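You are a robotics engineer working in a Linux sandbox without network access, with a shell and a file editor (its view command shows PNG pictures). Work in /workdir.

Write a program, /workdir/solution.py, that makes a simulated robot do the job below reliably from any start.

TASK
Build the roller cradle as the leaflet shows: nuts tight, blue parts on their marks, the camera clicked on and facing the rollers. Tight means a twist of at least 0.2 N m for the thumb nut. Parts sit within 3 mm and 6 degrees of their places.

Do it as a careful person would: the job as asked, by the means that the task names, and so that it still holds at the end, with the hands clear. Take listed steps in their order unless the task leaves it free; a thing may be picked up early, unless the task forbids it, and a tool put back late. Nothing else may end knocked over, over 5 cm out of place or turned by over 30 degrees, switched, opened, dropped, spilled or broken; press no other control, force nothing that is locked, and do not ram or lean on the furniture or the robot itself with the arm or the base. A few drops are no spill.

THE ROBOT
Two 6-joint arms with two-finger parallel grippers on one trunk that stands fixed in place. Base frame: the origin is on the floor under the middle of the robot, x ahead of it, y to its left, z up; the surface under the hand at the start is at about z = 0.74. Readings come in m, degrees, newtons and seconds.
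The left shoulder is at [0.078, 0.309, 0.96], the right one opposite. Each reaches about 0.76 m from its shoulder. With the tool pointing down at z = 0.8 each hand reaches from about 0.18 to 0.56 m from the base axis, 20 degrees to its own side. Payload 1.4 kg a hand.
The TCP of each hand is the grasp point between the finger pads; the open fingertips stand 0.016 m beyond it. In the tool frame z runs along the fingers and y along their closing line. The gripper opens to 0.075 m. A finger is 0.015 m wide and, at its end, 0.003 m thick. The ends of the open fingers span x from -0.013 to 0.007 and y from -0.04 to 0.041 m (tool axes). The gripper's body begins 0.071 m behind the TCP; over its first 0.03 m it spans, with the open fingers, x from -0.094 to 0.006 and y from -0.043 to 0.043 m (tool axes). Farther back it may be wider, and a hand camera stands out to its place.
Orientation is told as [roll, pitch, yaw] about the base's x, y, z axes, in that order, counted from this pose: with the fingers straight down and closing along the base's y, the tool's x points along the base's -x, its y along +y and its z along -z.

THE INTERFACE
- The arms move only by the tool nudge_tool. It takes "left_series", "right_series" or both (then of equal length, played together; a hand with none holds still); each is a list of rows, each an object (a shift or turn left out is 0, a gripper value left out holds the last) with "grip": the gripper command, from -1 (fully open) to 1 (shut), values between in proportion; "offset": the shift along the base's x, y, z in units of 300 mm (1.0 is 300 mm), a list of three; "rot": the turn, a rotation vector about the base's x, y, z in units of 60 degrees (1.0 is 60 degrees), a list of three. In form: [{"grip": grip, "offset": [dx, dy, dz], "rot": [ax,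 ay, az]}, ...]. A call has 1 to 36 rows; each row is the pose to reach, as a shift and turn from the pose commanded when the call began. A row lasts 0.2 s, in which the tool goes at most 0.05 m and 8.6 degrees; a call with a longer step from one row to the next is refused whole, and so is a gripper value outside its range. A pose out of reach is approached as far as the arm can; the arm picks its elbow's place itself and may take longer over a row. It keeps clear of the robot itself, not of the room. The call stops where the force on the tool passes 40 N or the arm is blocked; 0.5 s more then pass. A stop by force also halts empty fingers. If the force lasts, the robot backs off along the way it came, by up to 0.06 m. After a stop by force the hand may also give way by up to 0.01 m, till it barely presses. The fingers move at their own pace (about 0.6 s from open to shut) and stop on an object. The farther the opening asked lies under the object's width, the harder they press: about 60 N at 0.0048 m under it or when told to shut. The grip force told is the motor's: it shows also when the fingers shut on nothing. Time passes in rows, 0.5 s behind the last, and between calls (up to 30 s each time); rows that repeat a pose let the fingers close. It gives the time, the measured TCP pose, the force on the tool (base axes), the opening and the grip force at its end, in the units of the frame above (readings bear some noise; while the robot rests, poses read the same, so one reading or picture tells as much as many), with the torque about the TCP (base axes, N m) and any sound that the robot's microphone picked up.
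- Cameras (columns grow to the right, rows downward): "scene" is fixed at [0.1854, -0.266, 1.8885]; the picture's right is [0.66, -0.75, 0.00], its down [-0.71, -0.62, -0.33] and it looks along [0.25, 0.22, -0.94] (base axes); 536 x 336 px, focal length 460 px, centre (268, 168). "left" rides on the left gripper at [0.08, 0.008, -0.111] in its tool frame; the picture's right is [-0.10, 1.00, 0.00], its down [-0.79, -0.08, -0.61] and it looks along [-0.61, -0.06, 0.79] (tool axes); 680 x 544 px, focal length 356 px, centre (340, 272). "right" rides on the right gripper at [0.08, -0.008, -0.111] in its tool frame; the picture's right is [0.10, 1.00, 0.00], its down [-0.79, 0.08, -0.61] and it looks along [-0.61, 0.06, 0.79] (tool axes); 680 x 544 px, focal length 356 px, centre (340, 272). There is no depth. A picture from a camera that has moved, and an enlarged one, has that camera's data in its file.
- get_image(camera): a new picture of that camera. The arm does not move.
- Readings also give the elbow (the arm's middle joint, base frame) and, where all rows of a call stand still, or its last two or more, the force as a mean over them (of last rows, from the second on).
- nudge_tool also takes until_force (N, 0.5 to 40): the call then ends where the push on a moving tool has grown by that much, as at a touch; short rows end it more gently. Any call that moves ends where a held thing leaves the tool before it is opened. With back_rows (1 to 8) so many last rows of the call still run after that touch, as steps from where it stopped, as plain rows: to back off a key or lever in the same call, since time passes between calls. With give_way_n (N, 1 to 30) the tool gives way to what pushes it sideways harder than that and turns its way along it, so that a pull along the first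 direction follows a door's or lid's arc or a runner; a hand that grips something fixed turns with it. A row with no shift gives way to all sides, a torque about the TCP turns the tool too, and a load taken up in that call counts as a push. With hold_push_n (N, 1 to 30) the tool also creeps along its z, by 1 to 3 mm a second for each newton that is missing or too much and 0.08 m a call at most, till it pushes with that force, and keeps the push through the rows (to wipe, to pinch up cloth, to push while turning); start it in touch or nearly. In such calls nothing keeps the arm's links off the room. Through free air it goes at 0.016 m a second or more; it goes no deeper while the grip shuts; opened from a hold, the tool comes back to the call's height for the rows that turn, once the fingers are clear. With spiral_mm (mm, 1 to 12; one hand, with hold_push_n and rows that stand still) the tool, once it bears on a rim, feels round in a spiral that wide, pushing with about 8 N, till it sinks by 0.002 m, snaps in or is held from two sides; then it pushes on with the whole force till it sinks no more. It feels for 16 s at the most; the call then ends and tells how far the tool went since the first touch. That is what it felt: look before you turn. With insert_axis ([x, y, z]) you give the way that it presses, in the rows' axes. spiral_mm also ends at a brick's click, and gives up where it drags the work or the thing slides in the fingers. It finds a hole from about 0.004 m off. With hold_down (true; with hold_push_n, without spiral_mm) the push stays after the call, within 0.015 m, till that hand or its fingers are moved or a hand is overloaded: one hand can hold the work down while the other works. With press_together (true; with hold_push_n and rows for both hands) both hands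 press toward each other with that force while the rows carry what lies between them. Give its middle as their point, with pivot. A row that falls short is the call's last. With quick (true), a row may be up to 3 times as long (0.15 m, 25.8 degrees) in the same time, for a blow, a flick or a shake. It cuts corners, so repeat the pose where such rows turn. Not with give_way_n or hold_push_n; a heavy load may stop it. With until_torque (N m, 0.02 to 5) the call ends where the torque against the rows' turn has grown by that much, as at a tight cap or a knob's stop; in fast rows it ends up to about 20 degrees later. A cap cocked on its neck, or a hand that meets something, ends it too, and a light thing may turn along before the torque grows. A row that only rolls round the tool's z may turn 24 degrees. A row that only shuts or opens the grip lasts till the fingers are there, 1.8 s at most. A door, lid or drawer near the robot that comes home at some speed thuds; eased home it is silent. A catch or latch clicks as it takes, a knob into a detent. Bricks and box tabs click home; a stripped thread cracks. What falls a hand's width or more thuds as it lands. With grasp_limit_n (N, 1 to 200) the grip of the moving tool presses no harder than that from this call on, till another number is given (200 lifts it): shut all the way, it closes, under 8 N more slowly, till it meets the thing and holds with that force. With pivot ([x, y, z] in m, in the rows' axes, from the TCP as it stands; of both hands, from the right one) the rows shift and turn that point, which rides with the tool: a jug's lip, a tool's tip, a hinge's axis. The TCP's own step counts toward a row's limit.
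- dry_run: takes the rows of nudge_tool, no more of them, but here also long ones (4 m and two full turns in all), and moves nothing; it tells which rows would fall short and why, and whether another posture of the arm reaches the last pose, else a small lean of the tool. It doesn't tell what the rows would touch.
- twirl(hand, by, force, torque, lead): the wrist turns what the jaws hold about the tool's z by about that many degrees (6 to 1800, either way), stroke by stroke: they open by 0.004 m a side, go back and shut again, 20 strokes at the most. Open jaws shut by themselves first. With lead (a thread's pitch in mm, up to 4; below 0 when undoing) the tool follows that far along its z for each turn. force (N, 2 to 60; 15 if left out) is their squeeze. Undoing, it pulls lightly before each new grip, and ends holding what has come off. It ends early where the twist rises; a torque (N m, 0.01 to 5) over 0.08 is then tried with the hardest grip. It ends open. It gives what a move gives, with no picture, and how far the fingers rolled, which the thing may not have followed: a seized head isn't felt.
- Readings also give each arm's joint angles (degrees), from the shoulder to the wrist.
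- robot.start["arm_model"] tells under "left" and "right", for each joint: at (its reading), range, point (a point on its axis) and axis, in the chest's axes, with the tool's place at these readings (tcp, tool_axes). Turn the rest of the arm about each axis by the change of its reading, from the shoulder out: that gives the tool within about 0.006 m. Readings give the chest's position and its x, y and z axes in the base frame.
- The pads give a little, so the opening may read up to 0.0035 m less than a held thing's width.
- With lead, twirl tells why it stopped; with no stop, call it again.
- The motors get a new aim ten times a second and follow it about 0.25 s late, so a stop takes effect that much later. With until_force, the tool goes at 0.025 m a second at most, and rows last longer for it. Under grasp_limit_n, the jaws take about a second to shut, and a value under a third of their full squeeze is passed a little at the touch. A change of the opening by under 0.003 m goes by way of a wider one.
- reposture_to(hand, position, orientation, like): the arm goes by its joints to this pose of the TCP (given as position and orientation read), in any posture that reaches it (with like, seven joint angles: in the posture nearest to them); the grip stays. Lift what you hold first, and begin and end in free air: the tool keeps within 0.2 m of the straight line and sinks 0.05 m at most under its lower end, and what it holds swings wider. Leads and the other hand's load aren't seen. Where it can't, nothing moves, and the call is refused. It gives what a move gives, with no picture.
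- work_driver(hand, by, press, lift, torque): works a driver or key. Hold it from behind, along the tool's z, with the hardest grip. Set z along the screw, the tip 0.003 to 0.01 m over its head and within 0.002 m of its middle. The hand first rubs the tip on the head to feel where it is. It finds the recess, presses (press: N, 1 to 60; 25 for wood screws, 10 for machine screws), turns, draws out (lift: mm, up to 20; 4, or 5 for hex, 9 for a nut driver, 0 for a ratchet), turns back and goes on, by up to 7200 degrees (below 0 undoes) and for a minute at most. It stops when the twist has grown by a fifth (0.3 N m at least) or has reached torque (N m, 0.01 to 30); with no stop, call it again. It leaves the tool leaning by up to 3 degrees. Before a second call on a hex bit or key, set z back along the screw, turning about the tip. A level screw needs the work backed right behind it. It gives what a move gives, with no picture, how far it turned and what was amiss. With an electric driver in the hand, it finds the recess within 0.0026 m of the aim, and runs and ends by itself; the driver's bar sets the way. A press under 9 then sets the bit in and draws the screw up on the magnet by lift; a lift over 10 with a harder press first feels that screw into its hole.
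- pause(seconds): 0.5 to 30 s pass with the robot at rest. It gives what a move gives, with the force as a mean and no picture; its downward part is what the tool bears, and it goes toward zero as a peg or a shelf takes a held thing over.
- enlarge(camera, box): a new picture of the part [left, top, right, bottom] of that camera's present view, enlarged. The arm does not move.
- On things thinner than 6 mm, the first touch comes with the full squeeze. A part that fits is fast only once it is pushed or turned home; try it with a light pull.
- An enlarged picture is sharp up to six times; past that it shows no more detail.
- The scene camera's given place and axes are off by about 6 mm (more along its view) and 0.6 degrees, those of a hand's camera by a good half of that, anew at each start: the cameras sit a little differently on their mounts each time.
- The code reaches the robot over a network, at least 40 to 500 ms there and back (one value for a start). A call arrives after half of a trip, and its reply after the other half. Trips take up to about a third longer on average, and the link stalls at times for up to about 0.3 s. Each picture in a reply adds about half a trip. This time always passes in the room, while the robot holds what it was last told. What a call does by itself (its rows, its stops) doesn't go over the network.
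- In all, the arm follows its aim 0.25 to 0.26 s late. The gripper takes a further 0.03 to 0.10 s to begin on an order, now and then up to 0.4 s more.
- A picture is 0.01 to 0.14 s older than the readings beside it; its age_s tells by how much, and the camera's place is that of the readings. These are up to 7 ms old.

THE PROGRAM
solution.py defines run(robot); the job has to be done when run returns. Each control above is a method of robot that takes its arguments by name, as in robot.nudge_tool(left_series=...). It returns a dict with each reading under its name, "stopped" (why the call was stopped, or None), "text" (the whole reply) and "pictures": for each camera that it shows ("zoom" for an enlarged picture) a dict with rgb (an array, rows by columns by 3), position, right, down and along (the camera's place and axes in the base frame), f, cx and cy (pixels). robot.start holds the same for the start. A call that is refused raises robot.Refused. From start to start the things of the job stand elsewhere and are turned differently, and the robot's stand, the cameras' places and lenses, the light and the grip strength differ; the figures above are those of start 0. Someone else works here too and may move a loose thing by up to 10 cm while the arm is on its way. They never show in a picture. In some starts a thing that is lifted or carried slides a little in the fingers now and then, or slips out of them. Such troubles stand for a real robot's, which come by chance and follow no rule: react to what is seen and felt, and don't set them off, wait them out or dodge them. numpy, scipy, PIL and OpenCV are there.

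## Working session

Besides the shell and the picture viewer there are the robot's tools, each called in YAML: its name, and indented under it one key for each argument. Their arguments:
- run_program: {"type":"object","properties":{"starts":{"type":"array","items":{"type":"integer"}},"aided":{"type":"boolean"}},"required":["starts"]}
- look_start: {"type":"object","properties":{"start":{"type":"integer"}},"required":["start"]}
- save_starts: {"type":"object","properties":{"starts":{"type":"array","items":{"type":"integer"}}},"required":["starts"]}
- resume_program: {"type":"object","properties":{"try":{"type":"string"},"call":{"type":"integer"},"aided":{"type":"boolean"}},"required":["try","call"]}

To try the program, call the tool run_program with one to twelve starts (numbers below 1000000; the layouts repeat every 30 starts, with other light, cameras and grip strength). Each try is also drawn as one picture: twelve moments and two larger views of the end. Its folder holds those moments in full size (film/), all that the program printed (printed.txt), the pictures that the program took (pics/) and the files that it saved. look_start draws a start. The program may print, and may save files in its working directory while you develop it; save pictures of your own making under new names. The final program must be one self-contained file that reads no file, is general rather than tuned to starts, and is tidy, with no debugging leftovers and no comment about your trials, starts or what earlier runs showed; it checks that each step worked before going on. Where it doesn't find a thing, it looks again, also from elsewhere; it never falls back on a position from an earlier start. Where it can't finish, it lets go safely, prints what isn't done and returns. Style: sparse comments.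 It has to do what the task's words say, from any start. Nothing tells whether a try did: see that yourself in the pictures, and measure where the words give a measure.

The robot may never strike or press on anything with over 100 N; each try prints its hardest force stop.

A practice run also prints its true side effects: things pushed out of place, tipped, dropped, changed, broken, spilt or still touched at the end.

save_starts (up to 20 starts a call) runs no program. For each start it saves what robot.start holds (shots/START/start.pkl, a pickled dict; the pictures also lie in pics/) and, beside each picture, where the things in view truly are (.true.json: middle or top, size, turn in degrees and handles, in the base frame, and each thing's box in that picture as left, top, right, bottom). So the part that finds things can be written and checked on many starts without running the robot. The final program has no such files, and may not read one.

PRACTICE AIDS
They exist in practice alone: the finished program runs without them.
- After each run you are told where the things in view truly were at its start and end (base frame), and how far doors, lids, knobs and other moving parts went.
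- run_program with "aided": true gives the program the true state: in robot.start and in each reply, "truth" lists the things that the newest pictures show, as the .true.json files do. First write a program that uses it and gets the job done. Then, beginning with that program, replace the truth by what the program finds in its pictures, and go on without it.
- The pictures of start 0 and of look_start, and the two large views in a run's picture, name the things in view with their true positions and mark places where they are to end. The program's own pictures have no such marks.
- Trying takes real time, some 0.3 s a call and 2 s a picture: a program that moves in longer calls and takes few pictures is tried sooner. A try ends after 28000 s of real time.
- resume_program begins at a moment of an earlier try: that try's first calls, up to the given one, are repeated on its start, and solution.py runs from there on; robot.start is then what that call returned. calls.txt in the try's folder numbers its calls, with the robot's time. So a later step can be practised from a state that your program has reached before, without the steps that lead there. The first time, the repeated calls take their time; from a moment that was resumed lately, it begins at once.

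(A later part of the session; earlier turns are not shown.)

run_program:
  starts: [35,36,38,31]

```text
start 35: the program ran to its end; ended at 876 s after 504 calls; force stops 0; side effects: none; picture: runs/015_start35/film.png
truly, at the start (base frame, m): cradle bracket middle [0.573, 0.245, 0.76], turned -80.0 degrees; cradle bracket middle [0.522, 0.515, 0.76], turned -29.0 degrees; cradle bracket middle [0.47, -0.218, 0.76], turned -26.0 degrees; cradle bracket middle [0.29, -0.253, 0.76], turned 159.0 degrees; cradle rail middle [0.236, 0.073, 0.75], turned 61.0 degrees; roller saddle middle [0.414, 0.487, 0.767], turned -103.0 degrees; roller middle [0.44, -0.334, 0.77], turned -76.0 degrees; roller middle [0.489, -0.322, 0.77], turned -76.0 degrees; roller saddle middle [0.377, 0.206, 0.767], turned -177.0 degrees; roller middle [0.537, -0.31, 0.77], turned -76.0 degrees; roller middle [0.586, -0.298, 0.77], turned -76.0 degrees; end stop middle [0.226, 0.248, 0.79], turned -173.0 degrees; camera post middle [0.347, -0.417, 0.788], turned 179.0 degrees; thumb nut middle [0.455, 0.276, 0.766], turned 41.0 degrees; thumb nut middle [0.418, 0.356, 0.778], turned -170.0 degrees; thumb nut middle [0.57, 0.404, 0.766], turned -51.0 degrees
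truly, at the end (base frame, m): cradle bracket middle [0.431, -0.095, 0.772], turned -90.0 degrees; cradle bracket middle [0.43, 0.095, 0.772], turned -91.0 degrees; cradle bracket middle [0.369, -0.095, 0.772], turned 90.0 degrees; cradle bracket middle [0.37, 0.095, 0.772], turned 91.0 degrees; cradle rail middle [0.236, 0.073, 0.75], turned 61.0 degrees; roller saddle middle [0.414, 0.487, 0.767], turned -103.0 degrees; roller middle [0.44, -0.334, 0.77], turned -76.0 degrees; roller middle [0.489, -0.322, 0.77], turned -76.0 degrees; roller saddle middle [0.377, 0.206, 0.767], turned -177.0 degrees; roller middle [0.537, -0.31, 0.77], turned -76.0 degrees; roller middle [0.586, -0.298, 0.77], turned -76.0 degrees; end stop middle [0.226, 0.248, 0.79], turned -173.0 degrees; camera post middle [0.347, -0.417, 0.788], turned 179.0 degrees; thumb nut middle [0.436, -0.108, 0.783], turned -51.0 degrees; thumb nut middle [0.418, 0.356, 0.778], turned -170.0 degrees; thumb nut middle [0.436, 0.108, 0.783], turned 14.0 degrees
f len(S.troubles)>S.limit: raise Enough()
                                ^^^^^^^^^^^^^^
dev.Enough
['466 no loose thumb nut is found', '485 no loose thumb nut is found', '504 no loose thumb nut is found'] calls 504 pics 109 t 876 real 1118 cpu 59

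start 36: the program ran to its end; ended at 12 s after 15 calls; force stops 0; side effects: none; picture: runs/015_start36/film.png
truly, at the start (base frame, m): cradle bracket middle [0.668, 0.35, 0.76], turned 9.0 degrees; cradle bracket middle [0.334, 0.169, 0.76], turned -32.0 degrees; cradle bracket middle [0.406, -0.289, 0.76], turned 22.0 degrees; cradle bracket middle [0.278, -0.259, 0.76], turned -178.0 degrees; cradle rail middle [0.267, -0.049, 0.75], turned 87.0 degrees; roller saddle middle [0.304, 0.405, 0.767], turned -40.0 degrees; roller middle [0.41, -0.469, 0.77], turned -72.0 degrees; roller middle [0.458, -0.454, 0.77], turned -72.0 degrees; roller saddle middle [0.495, 0.402, 0.767], turned 125.0 degrees; roller middle [0.506, -0.439, 0.77], turned -72.0 degrees; roller middle [0.553, -0.424, 0.77], turned -72.0 degrees; end stop middle [0.331, 0.297, 0.79], turned -2.0 degrees; camera post middle [0.266, -0.514, 0.788], turned -51.0 degrees; thumb nut middle [0.512, 0.167, 0.766], turned 127.0 degrees; thumb nut middle [0.39, 0.324, 0.766], turned -34.0 degrees; thumb nut middle [0.282, 0.258, 0.766], turned 114.0 degrees
truly, at the end (base frame, m): cradle bracket middle [0.668, 0.35, 0.76], turned 9.0 degrees; cradle bracket middle [0.334, 0.169, 0.76], turned -32.0 degrees; cradle bracket middle [0.406, -0.289, 0.76], turned 22.0 degrees; cradle rail middle [0.267, -0.049, 0.75], turned 87.0 degrees; roller saddle middle [0.304, 0.405, 0.767], turned -40.0 degrees; roller middle [0.41, -0.469, 0.77], turned -72.0 degrees; roller middle [0.458, -0.454, 0.77], turned -72.0 degrees; roller saddle middle [0.495, 0.402, 0.767], turned 125.0 degrees; roller middle [0.506, -0.439, 0.77], turned -72.0 degrees; roller middle [0.553, -0.424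, 0.77], turned -72.0 degrees; end stop middle [0.331, 0.297, 0.79], turned -2.0 degrees; camera post middle [0.266, -0.514, 0.788], turned -51.0 degrees; thumb nut middle [0.512, 0.167, 0.766], turned 127.0 degrees; thumb nut middle [0.39, 0.324, 0.766], turned -34.0 degrees; thumb nut middle [0.282, 0.258, 0.766], turned 114.0 degrees; thumb nut middle [0.516, 0.22, 0.766], turned -97.0 degrees
ne 159, in overview
    raise Trouble('the plate is not found')
lib.Trouble: the plate is not found
['15 the plate is not found'] calls 15 pics 11 t 8 real 21 cpu 4

start 38: the program ran to its end; ended at 1396 s after 949 calls; force stops 0; side effects: vc nut1 is still touched; picture: runs/015_start38/film.png
truly, at the start (base frame, m): cradle bracket middle [0.323, 0.228, 0.76], turned 165.0 degrees; cradle bracket middle [0.635, 0.02, 0.76], turned -114.0 degrees; cradle bracket middle [0.678, -0.53, 0.76], turned -167.0 degrees; cradle bracket middle [0.349, -0.432, 0.76], turned 111.0 degrees; cradle rail middle [0.39, -0.014, 0.75], turned 96.0 degrees; roller saddle middle [0.324, -0.036, 0.767], turned -10.0 degrees; roller middle [0.423, -0.368, 0.77], turned -113.0 degrees; roller middle [0.469, -0.387, 0.77], turned -113.0 degrees; roller saddle middle [0.543, 0.37, 0.767], turned -119.0 degrees; roller middle [0.515, -0.407, 0.77], turned -113.0 degrees; roller middle [0.561, -0.426, 0.77], turned -113.0 degrees; end stop middle [0.574, 0.304, 0.79], turned -59.0 degrees; camera post middle [0.369, -0.266, 0.788], turned 78.0 degrees; thumb nut middle [0.492, 0.27, 0.778], turned 139.0 degrees; thumb nut middle [0.647, 0.225, 0.766], turned 155.0 degrees; thumb nut middle [0.513, -0.075, 0.778], turned -101.0 degrees
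truly, at the end (base frame, m): cradle bracket middle [0.469, 0.045, 0.772], turned 90.0 degrees; cradle bracket middle [0.53, 0.044, 0.772], turned -90.0 degrees; cradle bracket middle [0.531, -0.146, 0.772], turned -90.0 degrees; cradle bracket middle [0.469, -0.146, 0.772], turned 90.0 degrees; cradle rail middle [0.39, -0.014, 0.75], turned 96.0 degrees; roller saddle middle [0.324, -0.036, 0.767], turned -10.0 degrees; roller middle [0.423, -0.368, 0.77], turned -113.0 degrees; roller middle [0.469, -0.387, 0.77], turned -113.0 degrees; roller saddle middle [0.543, 0.37, 0.767], turned -119.0 degrees; roller middle [0.515, -0.407, 0.77], turned -113.0 degrees; roller middle [0.561, -0.426, 0.77], turned -113.0 degrees; end stop middle [0.574, 0.304, 0.79], turned -59.0 degrees; camera post middle [0.369, -0.266, 0.788], turned 78.0 degrees; thumb nut middle [0.409, 0.147, 0.766], turned 116.0 degrees; thumb nut middle [0.456, 0.058, 0.795], turned 173.0 degrees; thumb nut middle [0.536, -0.158, 0.783], turned -169.0 degrees
f len(S.troubles)>S.limit: raise Enough()
                                ^^^^^^^^^^^^^^
dev.Enough
['122 the bracket is not where it was', '671 the thumb nut is not where it was', '949 the thumb nut does not go in'] calls 949 pics 129 t 1396 real 1860 cpu 50

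start 31: the program ran to its end; ended at 1764 s after 1017 calls; force stops 0; side effects: none; picture: runs/015_start31/film.png
truly, at the start (base frame, m): cradle bracket middle [0.435, 0.041, 0.76], turned -104.0 degrees; cradle bracket middle [0.583, 0.169, 0.76], turned -148.0 degrees; cradle bracket middle [0.561, -0.356, 0.76], turned -148.0 degrees; cradle bracket middle [0.633, -0.321, 0.76], turned -102.0 degrees; cradle rail middle [0.338, -0.166, 0.75], turned -98.0 degrees; roller saddle middle [0.69, 0.052, 0.767], turned 57.0 degrees; roller middle [0.433, -0.459, 0.77], turned -126.0 degrees; roller middle [0.473, -0.488, 0.77], turned -126.0 degrees; roller saddle middle [0.443, 0.125, 0.767], turned 159.0 degrees; roller middle [0.514, -0.518, 0.77], turned -126.0 degrees; roller middle [0.554, -0.548, 0.77], turned -126.0 degrees; end stop middle [0.479, 0.203, 0.79], turned -173.0 degrees; camera post middle [0.372, -0.383, 0.788], turned 20.0 degrees; thumb nut middle [0.693, 0.356, 0.766], turned -1.0 degrees; thumb nut middle [0.4, 0.318, 0.766], turned 58.0 degrees; thumb nut middle [0.543, -0.134, 0.778], turned -161.0 degrees
truly, at the end (base frame, m): cradle bracket middle [0.58, -0.196, 0.772], turned -90.0 degrees; cradle bracket middle [0.519, -0.005, 0.772], turned 90.0 degrees; cradle bracket middle [0.519, -0.195, 0.772], turned 90.0 degrees; cradle bracket middle [0.581, -0.006, 0.772], turned -90.0 degrees; cradle rail middle [0.338, -0.166, 0.75], turned -98.0 degrees; roller saddle middle [0.69, 0.052, 0.767], turned 57.0 degrees; roller middle [0.433, -0.459, 0.77], turned -126.0 degrees; roller middle [0.473, -0.488, 0.77], turned -126.0 degrees; roller saddle middle [0.443, 0.125, 0.767], turned 159.0 degrees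; roller middle [0.514, -0.518, 0.77], turned -126.0 degrees; roller middle [0.554, -0.548, 0.77], turned -126.0 degrees; end stop middle [0.479, 0.203, 0.79], turned -173.0 degrees; camera post middle [0.372, -0.383, 0.788], turned 20.0 degrees; thumb nut middle [0.586, 0.008, 0.783], turned -23.0 degrees; thumb nut middle [0.514, 0.008, 0.789], turned -13.0 degrees; thumb nut middle [0.586, -0.208, 0.783], turned -134.0 degrees
f len(S.troubles)>S.limit: raise Enough()
                                ^^^^^^^^^^^^^^
dev.Enough
['730 the thumb nut is not where it was', '735 the thumb nut is not where it was', '1017 out of reach'] calls 1017 pics 115 t 1764 real 2223 cpu 50
```

```bash
cd /workdir && ls && wc -l src/*.py
```

```text
__pycache__
cal.pkl
calib7.pkl
dev.py
dims.py
ed.py
exp0.py
lg.sh
lib.py
m.py
pics
runs
shots
solution.py
src
start0
t1.py
t10.py
t11.py
t12.py
t13.py
t2.py
t3.py
t4.py
t5.py
t6.py
t7.py
t8.py
t9.py
tr.py
v
   146 src/a_geo.py
    61 src/b_kin.py
   154 src/c_shape.py
    98 src/d_parts.py
   172 src/e_fit.py
    93 src/f_cal.py
   152 src/g_things.py
   244 src/h_find.py
    73 src/i_body.py
   194 src/j_arm.py
   196 src/k_plan.py
   193 src/l_eyes.py
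   291 src/m_job.py
  2067 total
```

```bash
cd /workdir && cat src/a_geo.py src/b_kin.py src/c_shape.py src/d_parts.py
```

```text
"""Builds the roller cradle: finds the parts by their shapes, plans the grasps and seats each part by sight and touch."""
import copy
import itertools
import math
from functools import cached_property

import cv2
import numpy as np
from scipy.spatial import ConvexHull

MM = 0.001
DEG = math.pi / 180
TABLE_Z = 0.74
EX, EY, EZ = np.eye(3)


# ---------------------------------------------------------------- poses and pictures

def norm(v):
    return float(np.linalg.norm(v))


def unit(v):
    return v / np.maximum(np.linalg.norm(v, axis=-1, keepdims=True), 1e-12)


def wrap(a):
    return (a + math.pi) % (2 * math.pi) - math.pi


def rot(v):
    return cv2.Rodrigues(np.array(v, float))[0]


def rotvec(R):
    v = np.array([R[2, 1] - R[1, 2], R[0, 2] - R[2, 0], R[1, 0] - R[0, 1]]) / 2
    s, c = norm(v), (R[0, 0] + R[1, 1] + R[2, 2] - 1) / 2
    if c < -0.99:
        return cv2.Rodrigues(np.array(R[:3, :3]))[0].ravel()
    return v * (math.atan2(s, c) / s) if s > 1e-12 else v


def pose(p=(0, 0, 0), R=None):
    T = np.eye(4)
    T[:3, 3] = p
    if R is not None:
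        T[:3, :3] = R
    return T


def inv(T):
    return pose(-T[:3, 3] @ T[:3, :3], T[:3, :3].T)


def apply(T, points):
    return np.asarray(points) @ T[:3, :3].T + T[:3, 3]


def shifted(T, d):
    return pose(T[:3, 3] + d, T[:3, :3])


def turned(T, v, about=None):
    about = T[:3, 3] if about is None else about
    R = rot(v)
    return pose(about + R @ (T[:3, 3] - about), R @ T[:3, :3])


def difference(A, B):
    """Shift and rotation vector that take pose B to pose A."""
    return np.concatenate([A[:3, 3] - B[:3, 3], rotvec(A[:3, :3] @ B[:3, :3].T)])


def moved(T, d):
    return pose(T[:3, 3] + d[:3], rot(d[3:]) @ T[:3, :3])


def standing(x, y, z, yaw):
    return pose((x, y, z), rot(EZ * yaw))


def heading(v):
    return math.atan2(v[1], v[0])


def ramp(x, zero, one):
    return np.clip((x - zero) / (one - zero), 0, 1)


class View:
    """A picture with the pose T of its camera (right, down, along)."""

    def __init__(self, picture):
        u, _, vt = np.linalg.svd(np.array([picture['right'], picture['down'], picture['along']], float).T)
        self.T = pose(picture['position'], u @ vt)
        self.f = float(picture['f'])
        self.c = np.array([picture['cx'], picture['cy']], float) - 0.5
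        self.rgb = np.asarray(picture['rgb'])

    def project(self, points):
        p = (np.asarray(points) - self.T[:3, 3]) @ self.T[:3, :3]
        return p[..., :2] / np.maximum(p[..., 2:], 1e-3) * self.f + self.c

    def rays(self, pixels):
        d = (np.asarray(pixels, float) - self.c) / self.f
        return d @ self.T[:3, :2].T + self.T[:3, 2]

    def at_height(self, pixels, z):
        d = self.rays(pixels)
        return self.T[:3, 3] + d * ((z - self.T[2, 3]) / np.minimum(d[..., 2:], -1e-3))

    def shows(self, points, border=0):
        uv = self.project(points)
        return ((uv >= border) & (uv < np.array(self.rgb.shape[1::-1]) - border)).all(-1)

    @cached_property
    def tones(self):
        level = max(float(np.percentile(self.rgb[::8, ::8], 80)), 1)
        return cv2.GaussianBlur(np.sqrt(self.rgb.astype(np.float32) / level + 0.03), (0, 0), 0.7)

    @cached_property
    def colours(self):
        """How much each pixel looks like each material, judged against the table's wood."""
        r, g, b = np.log(cv2.GaussianBlur(self.rgb, (0, 0), 0.8).astype(np.float32) + 6).transpose(2, 0, 1)
        wood = (r - g > 0.08) & (r - g < 0.58) & (g - b > 0.4)
        r0, g0, b0 = [float(np.median(c[wood][::7])) for c in (r, g, b)] if wood.mean() > 0.01 else (5.1, 4.8, 4.1)
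        grey, light = 1 - (r - b) / (r0 - b0), np.exp(r - r0)
        red, blue = ramp(r - g - r0 + g0, 0.25, 0.42), ramp(grey, 1.15, 1.4)
        black = ramp(light - 0.3 * ramp(grey, 0.2, 0.7), 0.36, 0.24) * (1 - blue) * (1 - red)
        plain = (1 - blue) * (1 - red) * (1 - black)
        pale = plain * ramp(grey, 0.09, 0.17) * ramp(grey, 0.45, 0.35) * ramp(light, 0.7, 0.9)
        wood = plain * ramp(np.abs(grey), 0.2, 0.1) * ramp(np.abs(r - g - r0 + g0), 0.12, 0.06)
        return np.dstack([wood, pale, black, plain * ramp(grey, 0.2, 0.5), blue, red])

    def cut(self, point, reach, size):
        """A square view of `size` pixels that reaches so far to each side of the point."""
        half = int(min(reach * self.f / max((point - self.T[:3, 3]) @ self.T[:3, 2], 0.05), 700)) + 2
        corner = np.round(self.project(point)).astype(int) - half
        columns, rows = (np.clip(c + np.arange(2 * half), 0, n - 1) for c, n in zip(corner, self.rgb.shape[1::-1]))
        part = copy.copy(self)
        for name in ('rgb', 'tones', 'colours'):
            layers = getattr(self, name)[rows][:, columns]
            setattr(part, name, np.dstack([cv2.resize(layers[..., k:k + 3], (size, size), interpolation=cv2.INTER_AREA)
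                                           for k in range(0, layers.shape[2], 3)]))
        part.f, part.c = self.f * size / (2 * half), (self.c - corner + 0.5) * size / (2 * half) - 0.5
        return part


# ---------------------------------------------------------------- the arms' kinematics

ARM_BASE = {'left': np.array([0.06, 0.3, 0.96]), 'right': np.array([0.06, -0.3, 0.96])}
SHOULDER, UPPER, FORE, FORE_BEND, WRIST = 0.02, 0.264, 0.25224, 13.765 * DEG, 0.074
TCP_OFFSET = np.array([0.044, 0, 0.1663])
# swing, shoulder, elbow, wrist pitch, wrist yaw, roll
LIMITS = np.array([[-140, 140], [-88, 118], [15, 175], [-88, 88], [-88, 88], [-118, 118]]) * DEG


def forward(side, q):
    """Tool pose and the places of shoulder, elbow and the two wrist joints."""
    out = np.array([math.cos(q[0]), math.sin(q[0]), 0])
    across = np.array([-out[1], out[0], 0])

    def link(a):
        return math.sin(a) * out + math.cos(a) * EZ

    pitch = q[1] + q[2] + q[3]
    joints = np.cumsum([ARM_BASE[side] + SHOULDER * out, UPPER * link(q[1]),
                        FORE * link(q[1] + q[2] - FORE_BEND), WRIST * link(pitch)], axis=0)
    z = math.cos(q[4]) * link(pitch) + math.sin(q[4]) * across
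    y0 = math.cos(q[4]) * across - math.sin(q[4]) * link(pitch)
    x0 = link(pitch + math.pi / 2)
    c, s = math.cos(q[5]), math.sin(q[5])
    R = np.array([c * x0 + s * y0, c * y0 - s * x0, z]).T
    return pose(joints[3] + R @ TCP_OFFSET, R), joints


def hand_points(side, q, points):
    """Where points of the tool's frame lie for many sets of joint angles."""
    def turn(a, b, angle):
        return a * np.cos(angle) - b * np.sin(angle), a * np.sin(angle) + b * np.cos(angle)

    q, (x, y, z) = q.T[..., None], (points + TCP_OFFSET).T
    x, y = turn(x, y, q[5])
    z, y = turn(z, y, q[4])
    for length, angle in ((WRIST, q[3] + FORE_BEND), (FORE, q[2] - FORE_BEND), (UPPER, q[1])):
        z, x = turn(z + length, x, angle)
    return np.stack([*turn(x + SHOULDER, y, q[0]), z], -1) + ARM_BASE[side]


def inverse(side, T):
    """Joint angles for tool poses (..., 4, 4) and their least distance from a limit, negative if out of reach."""
    x, z = T[..., :3, 0], T[..., :3, 2]
    w = T[..., :3, 3] - T[..., :3, :3] @ TCP_OFFSET - ARM_BASE[side]
    swing = np.arctan2(w[..., 1], w[..., 0])
    c, s = np.cos(swing), np.sin(swing)
    pitch = (np.arctan2(z[..., 0] * c + z[..., 1] * s, z[..., 2]) + 1) % (2 * math.pi) - 1
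    yaw = np.arcsin(np.clip(z[..., 1] * c - z[..., 0] * s, -1, 1))
    x_out, x_across = x[..., 0] * c + x[..., 1] * s, x[..., 1] * c - x[..., 0] * s
    sp, cp = np.sin(pitch), np.cos(pitch)
    roll = np.arctan2(np.cos(yaw) * x_across - np.sin(yaw) * (x_out * sp + x[..., 2] * cp), x_out * cp - x[..., 2] * sp)
    r, h = np.hypot(w[..., 0], w[..., 1]) - SHOULDER - WRIST * sp, w[..., 2] - WRIST * cp
    stretch = (r * r + h * h - UPPER ** 2 - FORE ** 2) / (2 * UPPER * FORE)
    bend = np.arccos(np.clip(stretch, -1, 1))
    shoulder = np.arctan2(r, h) - np.arctan2(FORE * np.sin(bend), UPPER + FORE * np.cos(bend))
    q = np.stack([swing, shoulder, bend + FORE_BEND, pitch - shoulder - bend - FORE_BEND, yaw, roll], -1)
    room = np.minimum(q - LIMITS[:, 0], LIMITS[:, 1] - q).min(-1)
    return q, room - np.maximum(stretch - 1, 0)


# ---------------------------------------------------------------- shapes (drawn in millimetres)

WOOD, PALE, BLACK, METAL, BLUE, RED = range(6)


class Solid:
    """A convex piece of a thing."""

    def __init__(self, corners, colour, drawn=True, soft=False):
        self.corners, self.colour, self.drawn, self.soft = np.array(corners, float) * MM, colour, drawn, soft
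        self.hull = ConvexHull(self.corners)
        self.planes = np.unique(np.round(self.hull.equations, 7), axis=0)
        self.centre = (self.corners.min(0) + self.corners.max(0)) / 2
        self.radius = np.linalg.norm(self.corners - self.centre, axis=1).max()

    def distance(self, points):
        return (points @ self.planes[:, :3].T + self.planes[:, 3]).max(-1)

    def hides(self, eye, points):
        """Whether the solid stands between the eye and each point."""
        way = eye - points
        t = np.clip(((self.centre - points) * way).sum(1) / (way * way).sum(1), 0, 1)
        near = ((points + t[:, None] * way - self.centre) ** 2).sum(1) < self.radius ** 2
        if near.any():
            height = points[near] @ self.planes[:, :3].T + self.planes[:, 3] + 0.02 * MM
            rate = way[near] @ self.planes[:, :3].T + 1e-15
            t = -height / rate
            near[near] = np.where(rate < 0, t, 0).max(1).clip(0) < np.where(rate > 0, t, 1).min(1)
        return near

    def skin(self, step):
        """Points about `step` apart on the surface, and their normals."""
        points, normals = [], []
        for face, plane in zip(self.hull.simplices, self.hull.equations):
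            a, b, c = self.corners[face]
            n = int(1.5 * max(norm(a - b), norm(b - c), norm(c - a)) / step) + 1
            i, j = np.nonzero(np.tri(n)[::-1])
            points.append(a + np.outer((i + 1 / 3) / n, b - a) + np.outer((j + 1 / 3) / n, c - a))
            normals.append(np.tile(plane[:3], (len(i), 1)))
        points, normals = np.vstack(points), np.vstack(normals)
        order = np.argsort((((points / step) % 1 - 0.5) ** 2).sum(1))
        keep = order[np.unique(np.hstack([points // step, np.round(normals * 0.7)])[order], axis=0, return_index=True)[1]]
        return points[keep], normals[keep]

    def edges(self):
        normals = self.hull.equations[:, :3]
        for i, (face, others) in enumerate(zip(self.hull.simplices, self.hull.neighbors)):
            for k, j in enumerate(others):
                if j > i and normals[i] @ normals[j] < 0.9999:
                    yield self.corners[face[k - 1]], self.corners[face[k - 2]], normals[i], normals[j]


def box(xs, ys, zs, colour, drawn=True):
    return Solid(list(itertools.product(xs, ys, zs)), colour, drawn)


def soft_box(xs, ys, zs, radius, colour):
    """A box with rounded edges."""
    sides = np.sort([xs, ys, zs]) + (radius, -radius)
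    return Solid([sides[range(3), k] + (2 * np.array(k) - 1) * radius * (0.414 + 0.586 * axis)
                  for k in itertools.product((0, 1), repeat=3) for axis in np.eye(3)], colour, soft=True)


def circle(centre, axis, radius, n=20):
    a = (np.arange(n) + 0.5) * 2 * math.pi / n
    u, v = np.eye(3)[(axis + 1) % 3], np.eye(3)[(axis + 2) % 3]
    return np.array(centre) + radius * (1 + 2 / n ** 2) * (np.outer(np.cos(a), u) + np.outer(np.sin(a), v))


def lathe(centre, axis, profile, colour, n=20):
    """A round piece; profile lists (place along the axis, radius)."""
    return Solid(np.vstack([circle(np.array(centre) + np.eye(3)[axis] * h, axis, r, n) for h, r in profile]), colour)


def prism(xs, outline, colour):
    return Solid([(x, y, z) for x in xs for y, z in outline], colour)


def spread(a, b, step):
    n = max(1, round(norm(b - a) / step))
    return a + np.outer((np.arange(n) + 0.5) / n, b - a)


class Shape:
    """Convex pieces, and points on the edges that a camera may see: creases, outlines, holes and painted lines."""
    CREASE, ROUND, HOLLOW, HOLE, LINE = range(5)

    def __init__(self, solids, holes=(), lines=(), step=2.5):
        self.solids = solids
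        self.corners = np.vstack([s.corners for s in solids])
        self.outer = Solid(self.corners / MM, solids[0].colour)
        self.corners = self.corners[self.outer.hull.vertices]
        self.centre, self.radius = self.outer.centre, self.outer.radius
        rows = []
        for solid in (s for s in solids if s.drawn):
            for a, b, n1, n2 in solid.edges():
                kind = self.ROUND if solid.soft or n1 @ n2 > 0.84 else self.CREASE
                points = spread(a, b, step * MM)
                rows += [(p, unit(b - a), n1, n2, kind, solid.colour, norm(b - a) / len(points)) for p in points]
        for kind, loops in ((self.HOLE, holes), (self.LINE, lines)):
            for loop, normal in loops:
                loop = np.array(loop) * MM
                for a, b in zip(loop, np.roll(loop, 1, 0)):
                    points = spread(a, b, step * MM)
                    rows += [(p, unit(b - a), normal, normal, kind, METAL, norm(b - a) / len(points)) for p in points]
        columns = [np.array(c) for c in zip(*rows)]
        keep = self.sort_joints(*columns[:6])
        self.points, self.tangents, self.n1, self.n2, self.kind, self.colour, self.length = (c[keep] for c in columns)

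    def sort_joints(self, points, tangents, n1, n2, kind, colour):
        """Drops edges buried where pieces meet flush, and marks those that lie in an inner corner."""
        a = (np.arange(24) + 0.5) * math.pi / 12
        ring = points[:, None] + 0.1 * MM * (np.cos(a)[:, None] * n1[:, None]
                                             + np.sin(a)[:, None] * np.cross(tangents, n1)[:, None])
        filled = (self.distance(ring) < 0).sum(1)
        piece = kind <= self.ROUND
        kind[piece & (filled > 12)] = self.HOLLOW
        return ~piece | (kind == self.ROUND) | ((filled != 12) & (filled < 22))

    def distance(self, points):
        return np.min([s.distance(points) for s in self.solids], axis=0)

    def hides(self, T, eye, points):
        back = inv(T)
        eye, points = apply(back, eye), apply(back, points)
        hidden = self.outer.hides(eye, points)
        if hidden.any():
            hidden[hidden] = np.any([s.hides(eye, points[hidden]) for s in self.solids], axis=0)
        return hidden

    def facing(self, T, eye):
        """Indices of the edge points turned to the eye, and which of them lie on an outline."""
        way = apply(inv(T), eye) - self.points
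        f1, f2 = (way * self.n1).sum(1) > 0, (way * self.n2).sum(1) > 0
        index = np.flatnonzero(np.where(self.kind == self.ROUND, f1 != f2, f1 | f2))
        return index, ((f1 != f2) & (self.kind <= self.ROUND))[index]

    @cached_property
    def skin(self):
        """Points just off the surface, with normals and materials."""
        pieces = [s.skin(math.sqrt(self.outer.hull.area / 150)) for s in self.solids]
        points, normals = (np.vstack(c) for c in zip(*pieces))
        colours = np.repeat([s.colour for s in self.solids], [len(p) for p, _ in pieces])
        points = points + 0.2 * MM * normals
        keep = self.distance(points) > 0
        return points[keep], normals[keep], colours[keep]

    def skin_in_sight(self, T, eye):
        points, normals, colours = self.skin
        i = np.flatnonzero((unit(apply(inv(T), eye) - points) * normals).sum(1) > 0.25)
        i = i[~self.hides(T, eye, apply(T, points[i]))]
        return points[i], colours[i]


SIGNS = list(itertools.product((-1, 1), repeat=2))
PLATE_TOP = TABLE_Z + 12 * MM


def plate_shape():
    solids = [soft_box((-171.9, 171.9), (-64.87, 64.87), (-12, -0.1), 1.8, BLACK)]
    for a, b in SIGNS:
        solids.append(lathe((a * 108, b * 36.4, 0), 2, [(0, 3.95), (14.5, 3.95), (17.0, 3.05)], METAL))
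        solids.append(lathe((a * 82, b * 36.4, 0), 2, [(0, 3.9), (7.2, 3.9), (9.0, 3.05)], METAL))
    solids += [lathe((a * 159.8, 0, 0), 2, [(0, 3.9), (11.0, 3.9), (13.0, 2.5)], METAL) for a in (-1, 1)]
    marks = [([(x + 11.83 * a, 43.81 * b, 0.28) for a, b in ((-1, -1), (1, -1), (1, 1), (-1, 1))], EZ)
             for x in (-138.12, -42.05, 42.05, 138.12)]
    return Shape(solids, lines=marks, step=4)


def bracket_shape():
    holes = [(circle((x, 6, 4.1), 2, 4.42), EZ) for x in (-13, 13)]
    holes += [(circle((x, y, 24), 1, 4.4), n) for x in (-13, 13) for y, n in ((-20, -EY), (-15.9, EY))]
    return Shape([box((-25, 25), (-20, 20), (0, 4.1), METAL), box((-25, 25), (-20, -15.9), (4.1, 40), METAL)], holes)


def nut_shape():
    return Shape([lathe((0, 0, 0), 2, [(39.0, 13.1), (52, 13.1)], BLACK, 28),
                  lathe((0, 0, 0), 2, [(5.4, 6.95), (39.0, 6.95)], METAL),
                  lathe((0, 0, 0), 2, [(0, 9.4), (3.25, 9.4), (5.4, 6.95)], METAL)])


def rail_shape():
    solids = [box((-155, 155), (a * 3.1, a * 10), (10 + b * 3.1, 10 + b * 10), METAL) for a, b in SIGNS]
    return Shape(solids + [box((-155, 155), (-5, 5), (5, 15), METAL, False)], step=4)


def foot(half, top):
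    legs = [prism((-half, half), [(s * 18, 0), (s * 11.7, 0), (s * 10.45, 1.3), (s * 10.45, 19.5), (s * 18, 19.5)], BLUE)
            for s in (-1, 1)]
    return legs + [box((-half, half), (-18, 18), (19.5, top), BLUE)]


def saddle_shape():
    solids = foot(12.5, 27.0) + [box((-12.5, 12.5), (-35, 35), (27.0, 29.4), BLUE)]
    for a in (-1, 1):
        xs = a * 8.5, a * 12.5
        solids.append(box(xs, (-35, 35), (29.4, 45.7), BLUE))
        for lo, hi in ((-35, -26.6), (-19.6, 19.6), (26.6, 35)):
            outline = [(lo, 45.7), (hi, 45.7), (lo, 51.8), (hi, 51.8), (lo + 1.3, 53.8), (hi - 1.3, 53.8)]
            solids.append(prism(xs, outline, BLUE))
    return Shape(solids)


def stop_shape():
    return Shape(foot(11.9, 26.3) + [soft_box((-11.85, 1.8), (-17.85, 17.85), (24, 100), 1.75, BLUE),
                                     lathe((0, 0, 82.1), 0, [(1.8, 15.0), (6.4, 15.0)], METAL, 28)])


def post_shape():
    tenon = [(a * x, b * y, z) for a, b in SIGNS for x, y, z in ((4.05, 6.05, 88), (4.05, 6.05, 94.4), (2.6, 4.6, 96))]
    return Shape(foot(11.9, 26.3) + [soft_box((-8.9, 8.9), (-8.9, 8.9), (24, 88), 1.35, BLUE), Solid(tenon, METAL)])


def camera_shape():
    return Shape([soft_box((-12.8, 12.8), (-21.75, 21.75), (0, 29.7), 2.9, BLACK),
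                  lathe((0, 0, 16.9), 0, [(12.8, 9), (21.9, 9)], METAL)], [(circle((21.9, 0, 16.9), 0, 6.7), EX)])


def roller_shape():
    return Shape([lathe((0, 0, 0), 0, [(-7.5, 16.4), (-6.2, 18), (6.2, 18), (7.5, 16.4)], RED, 32),
                  lathe((0, 0, 0), 0, [(-15.4, 2.7), (15.4, 2.7)], METAL, 12)],
                 [(circle((s * 7.5, 0, 0), 0, 10.7), s * EX) for s in (-1, 1)], step=2)


def rack_shape():
    return Shape([box((-30, 30), (-95.5, 95.5), (0, 7.5), BLACK)]
                 + [box((s * 8.5, s * 12.5), (-94, 94), (7.5, 35.3), BLACK) for s in (-1, 1)], step=4)


def board_shape():
    pegs = [lathe((a * 30, b * 30, 0), 2, [(12, 3.4), (23, 3.4)], PALE, 12) for a, b in SIGNS]
    return Shape([box((-52, 52), (-52, 52), (0, 12), PALE)] + pegs, step=4)


def leaflet_shape():
    return Shape([Solid([(x, y, z) for y in (-212, 212) for x, z in ((0, 0), (4, 0), (149, 258), (152, 256))], METAL)], step=10)


def finger_shape(s):
    def section(z, back, front, inner, outer):
        return [(x, s * y, z) for x in (back, front) for y in (inner, outer)]

    tip, knee = section(15.2, -6, 6.8, -0.1, 2.3), section(-10.7, -25.5, 7.7, -0.1, 5.8)
    shin, root = section(-35.7, -54, 7.8, 2.8, 15.6), section(-53, -95, 7, 3, 25) + section(-70, -95, 7, 3, 25)
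    return Shape([Solid(tip + knee, BLACK, soft=True), Solid(knee + shin, BLACK, soft=True),
                  Solid(shin + root, BLACK, drawn=False)], step=1.5)


FINGERS = {s: finger_shape(s) for s in (-1, 1)}
PALM = Shape([box((-96, 7), (-43, 43), (-110, -62), BLACK)])
```

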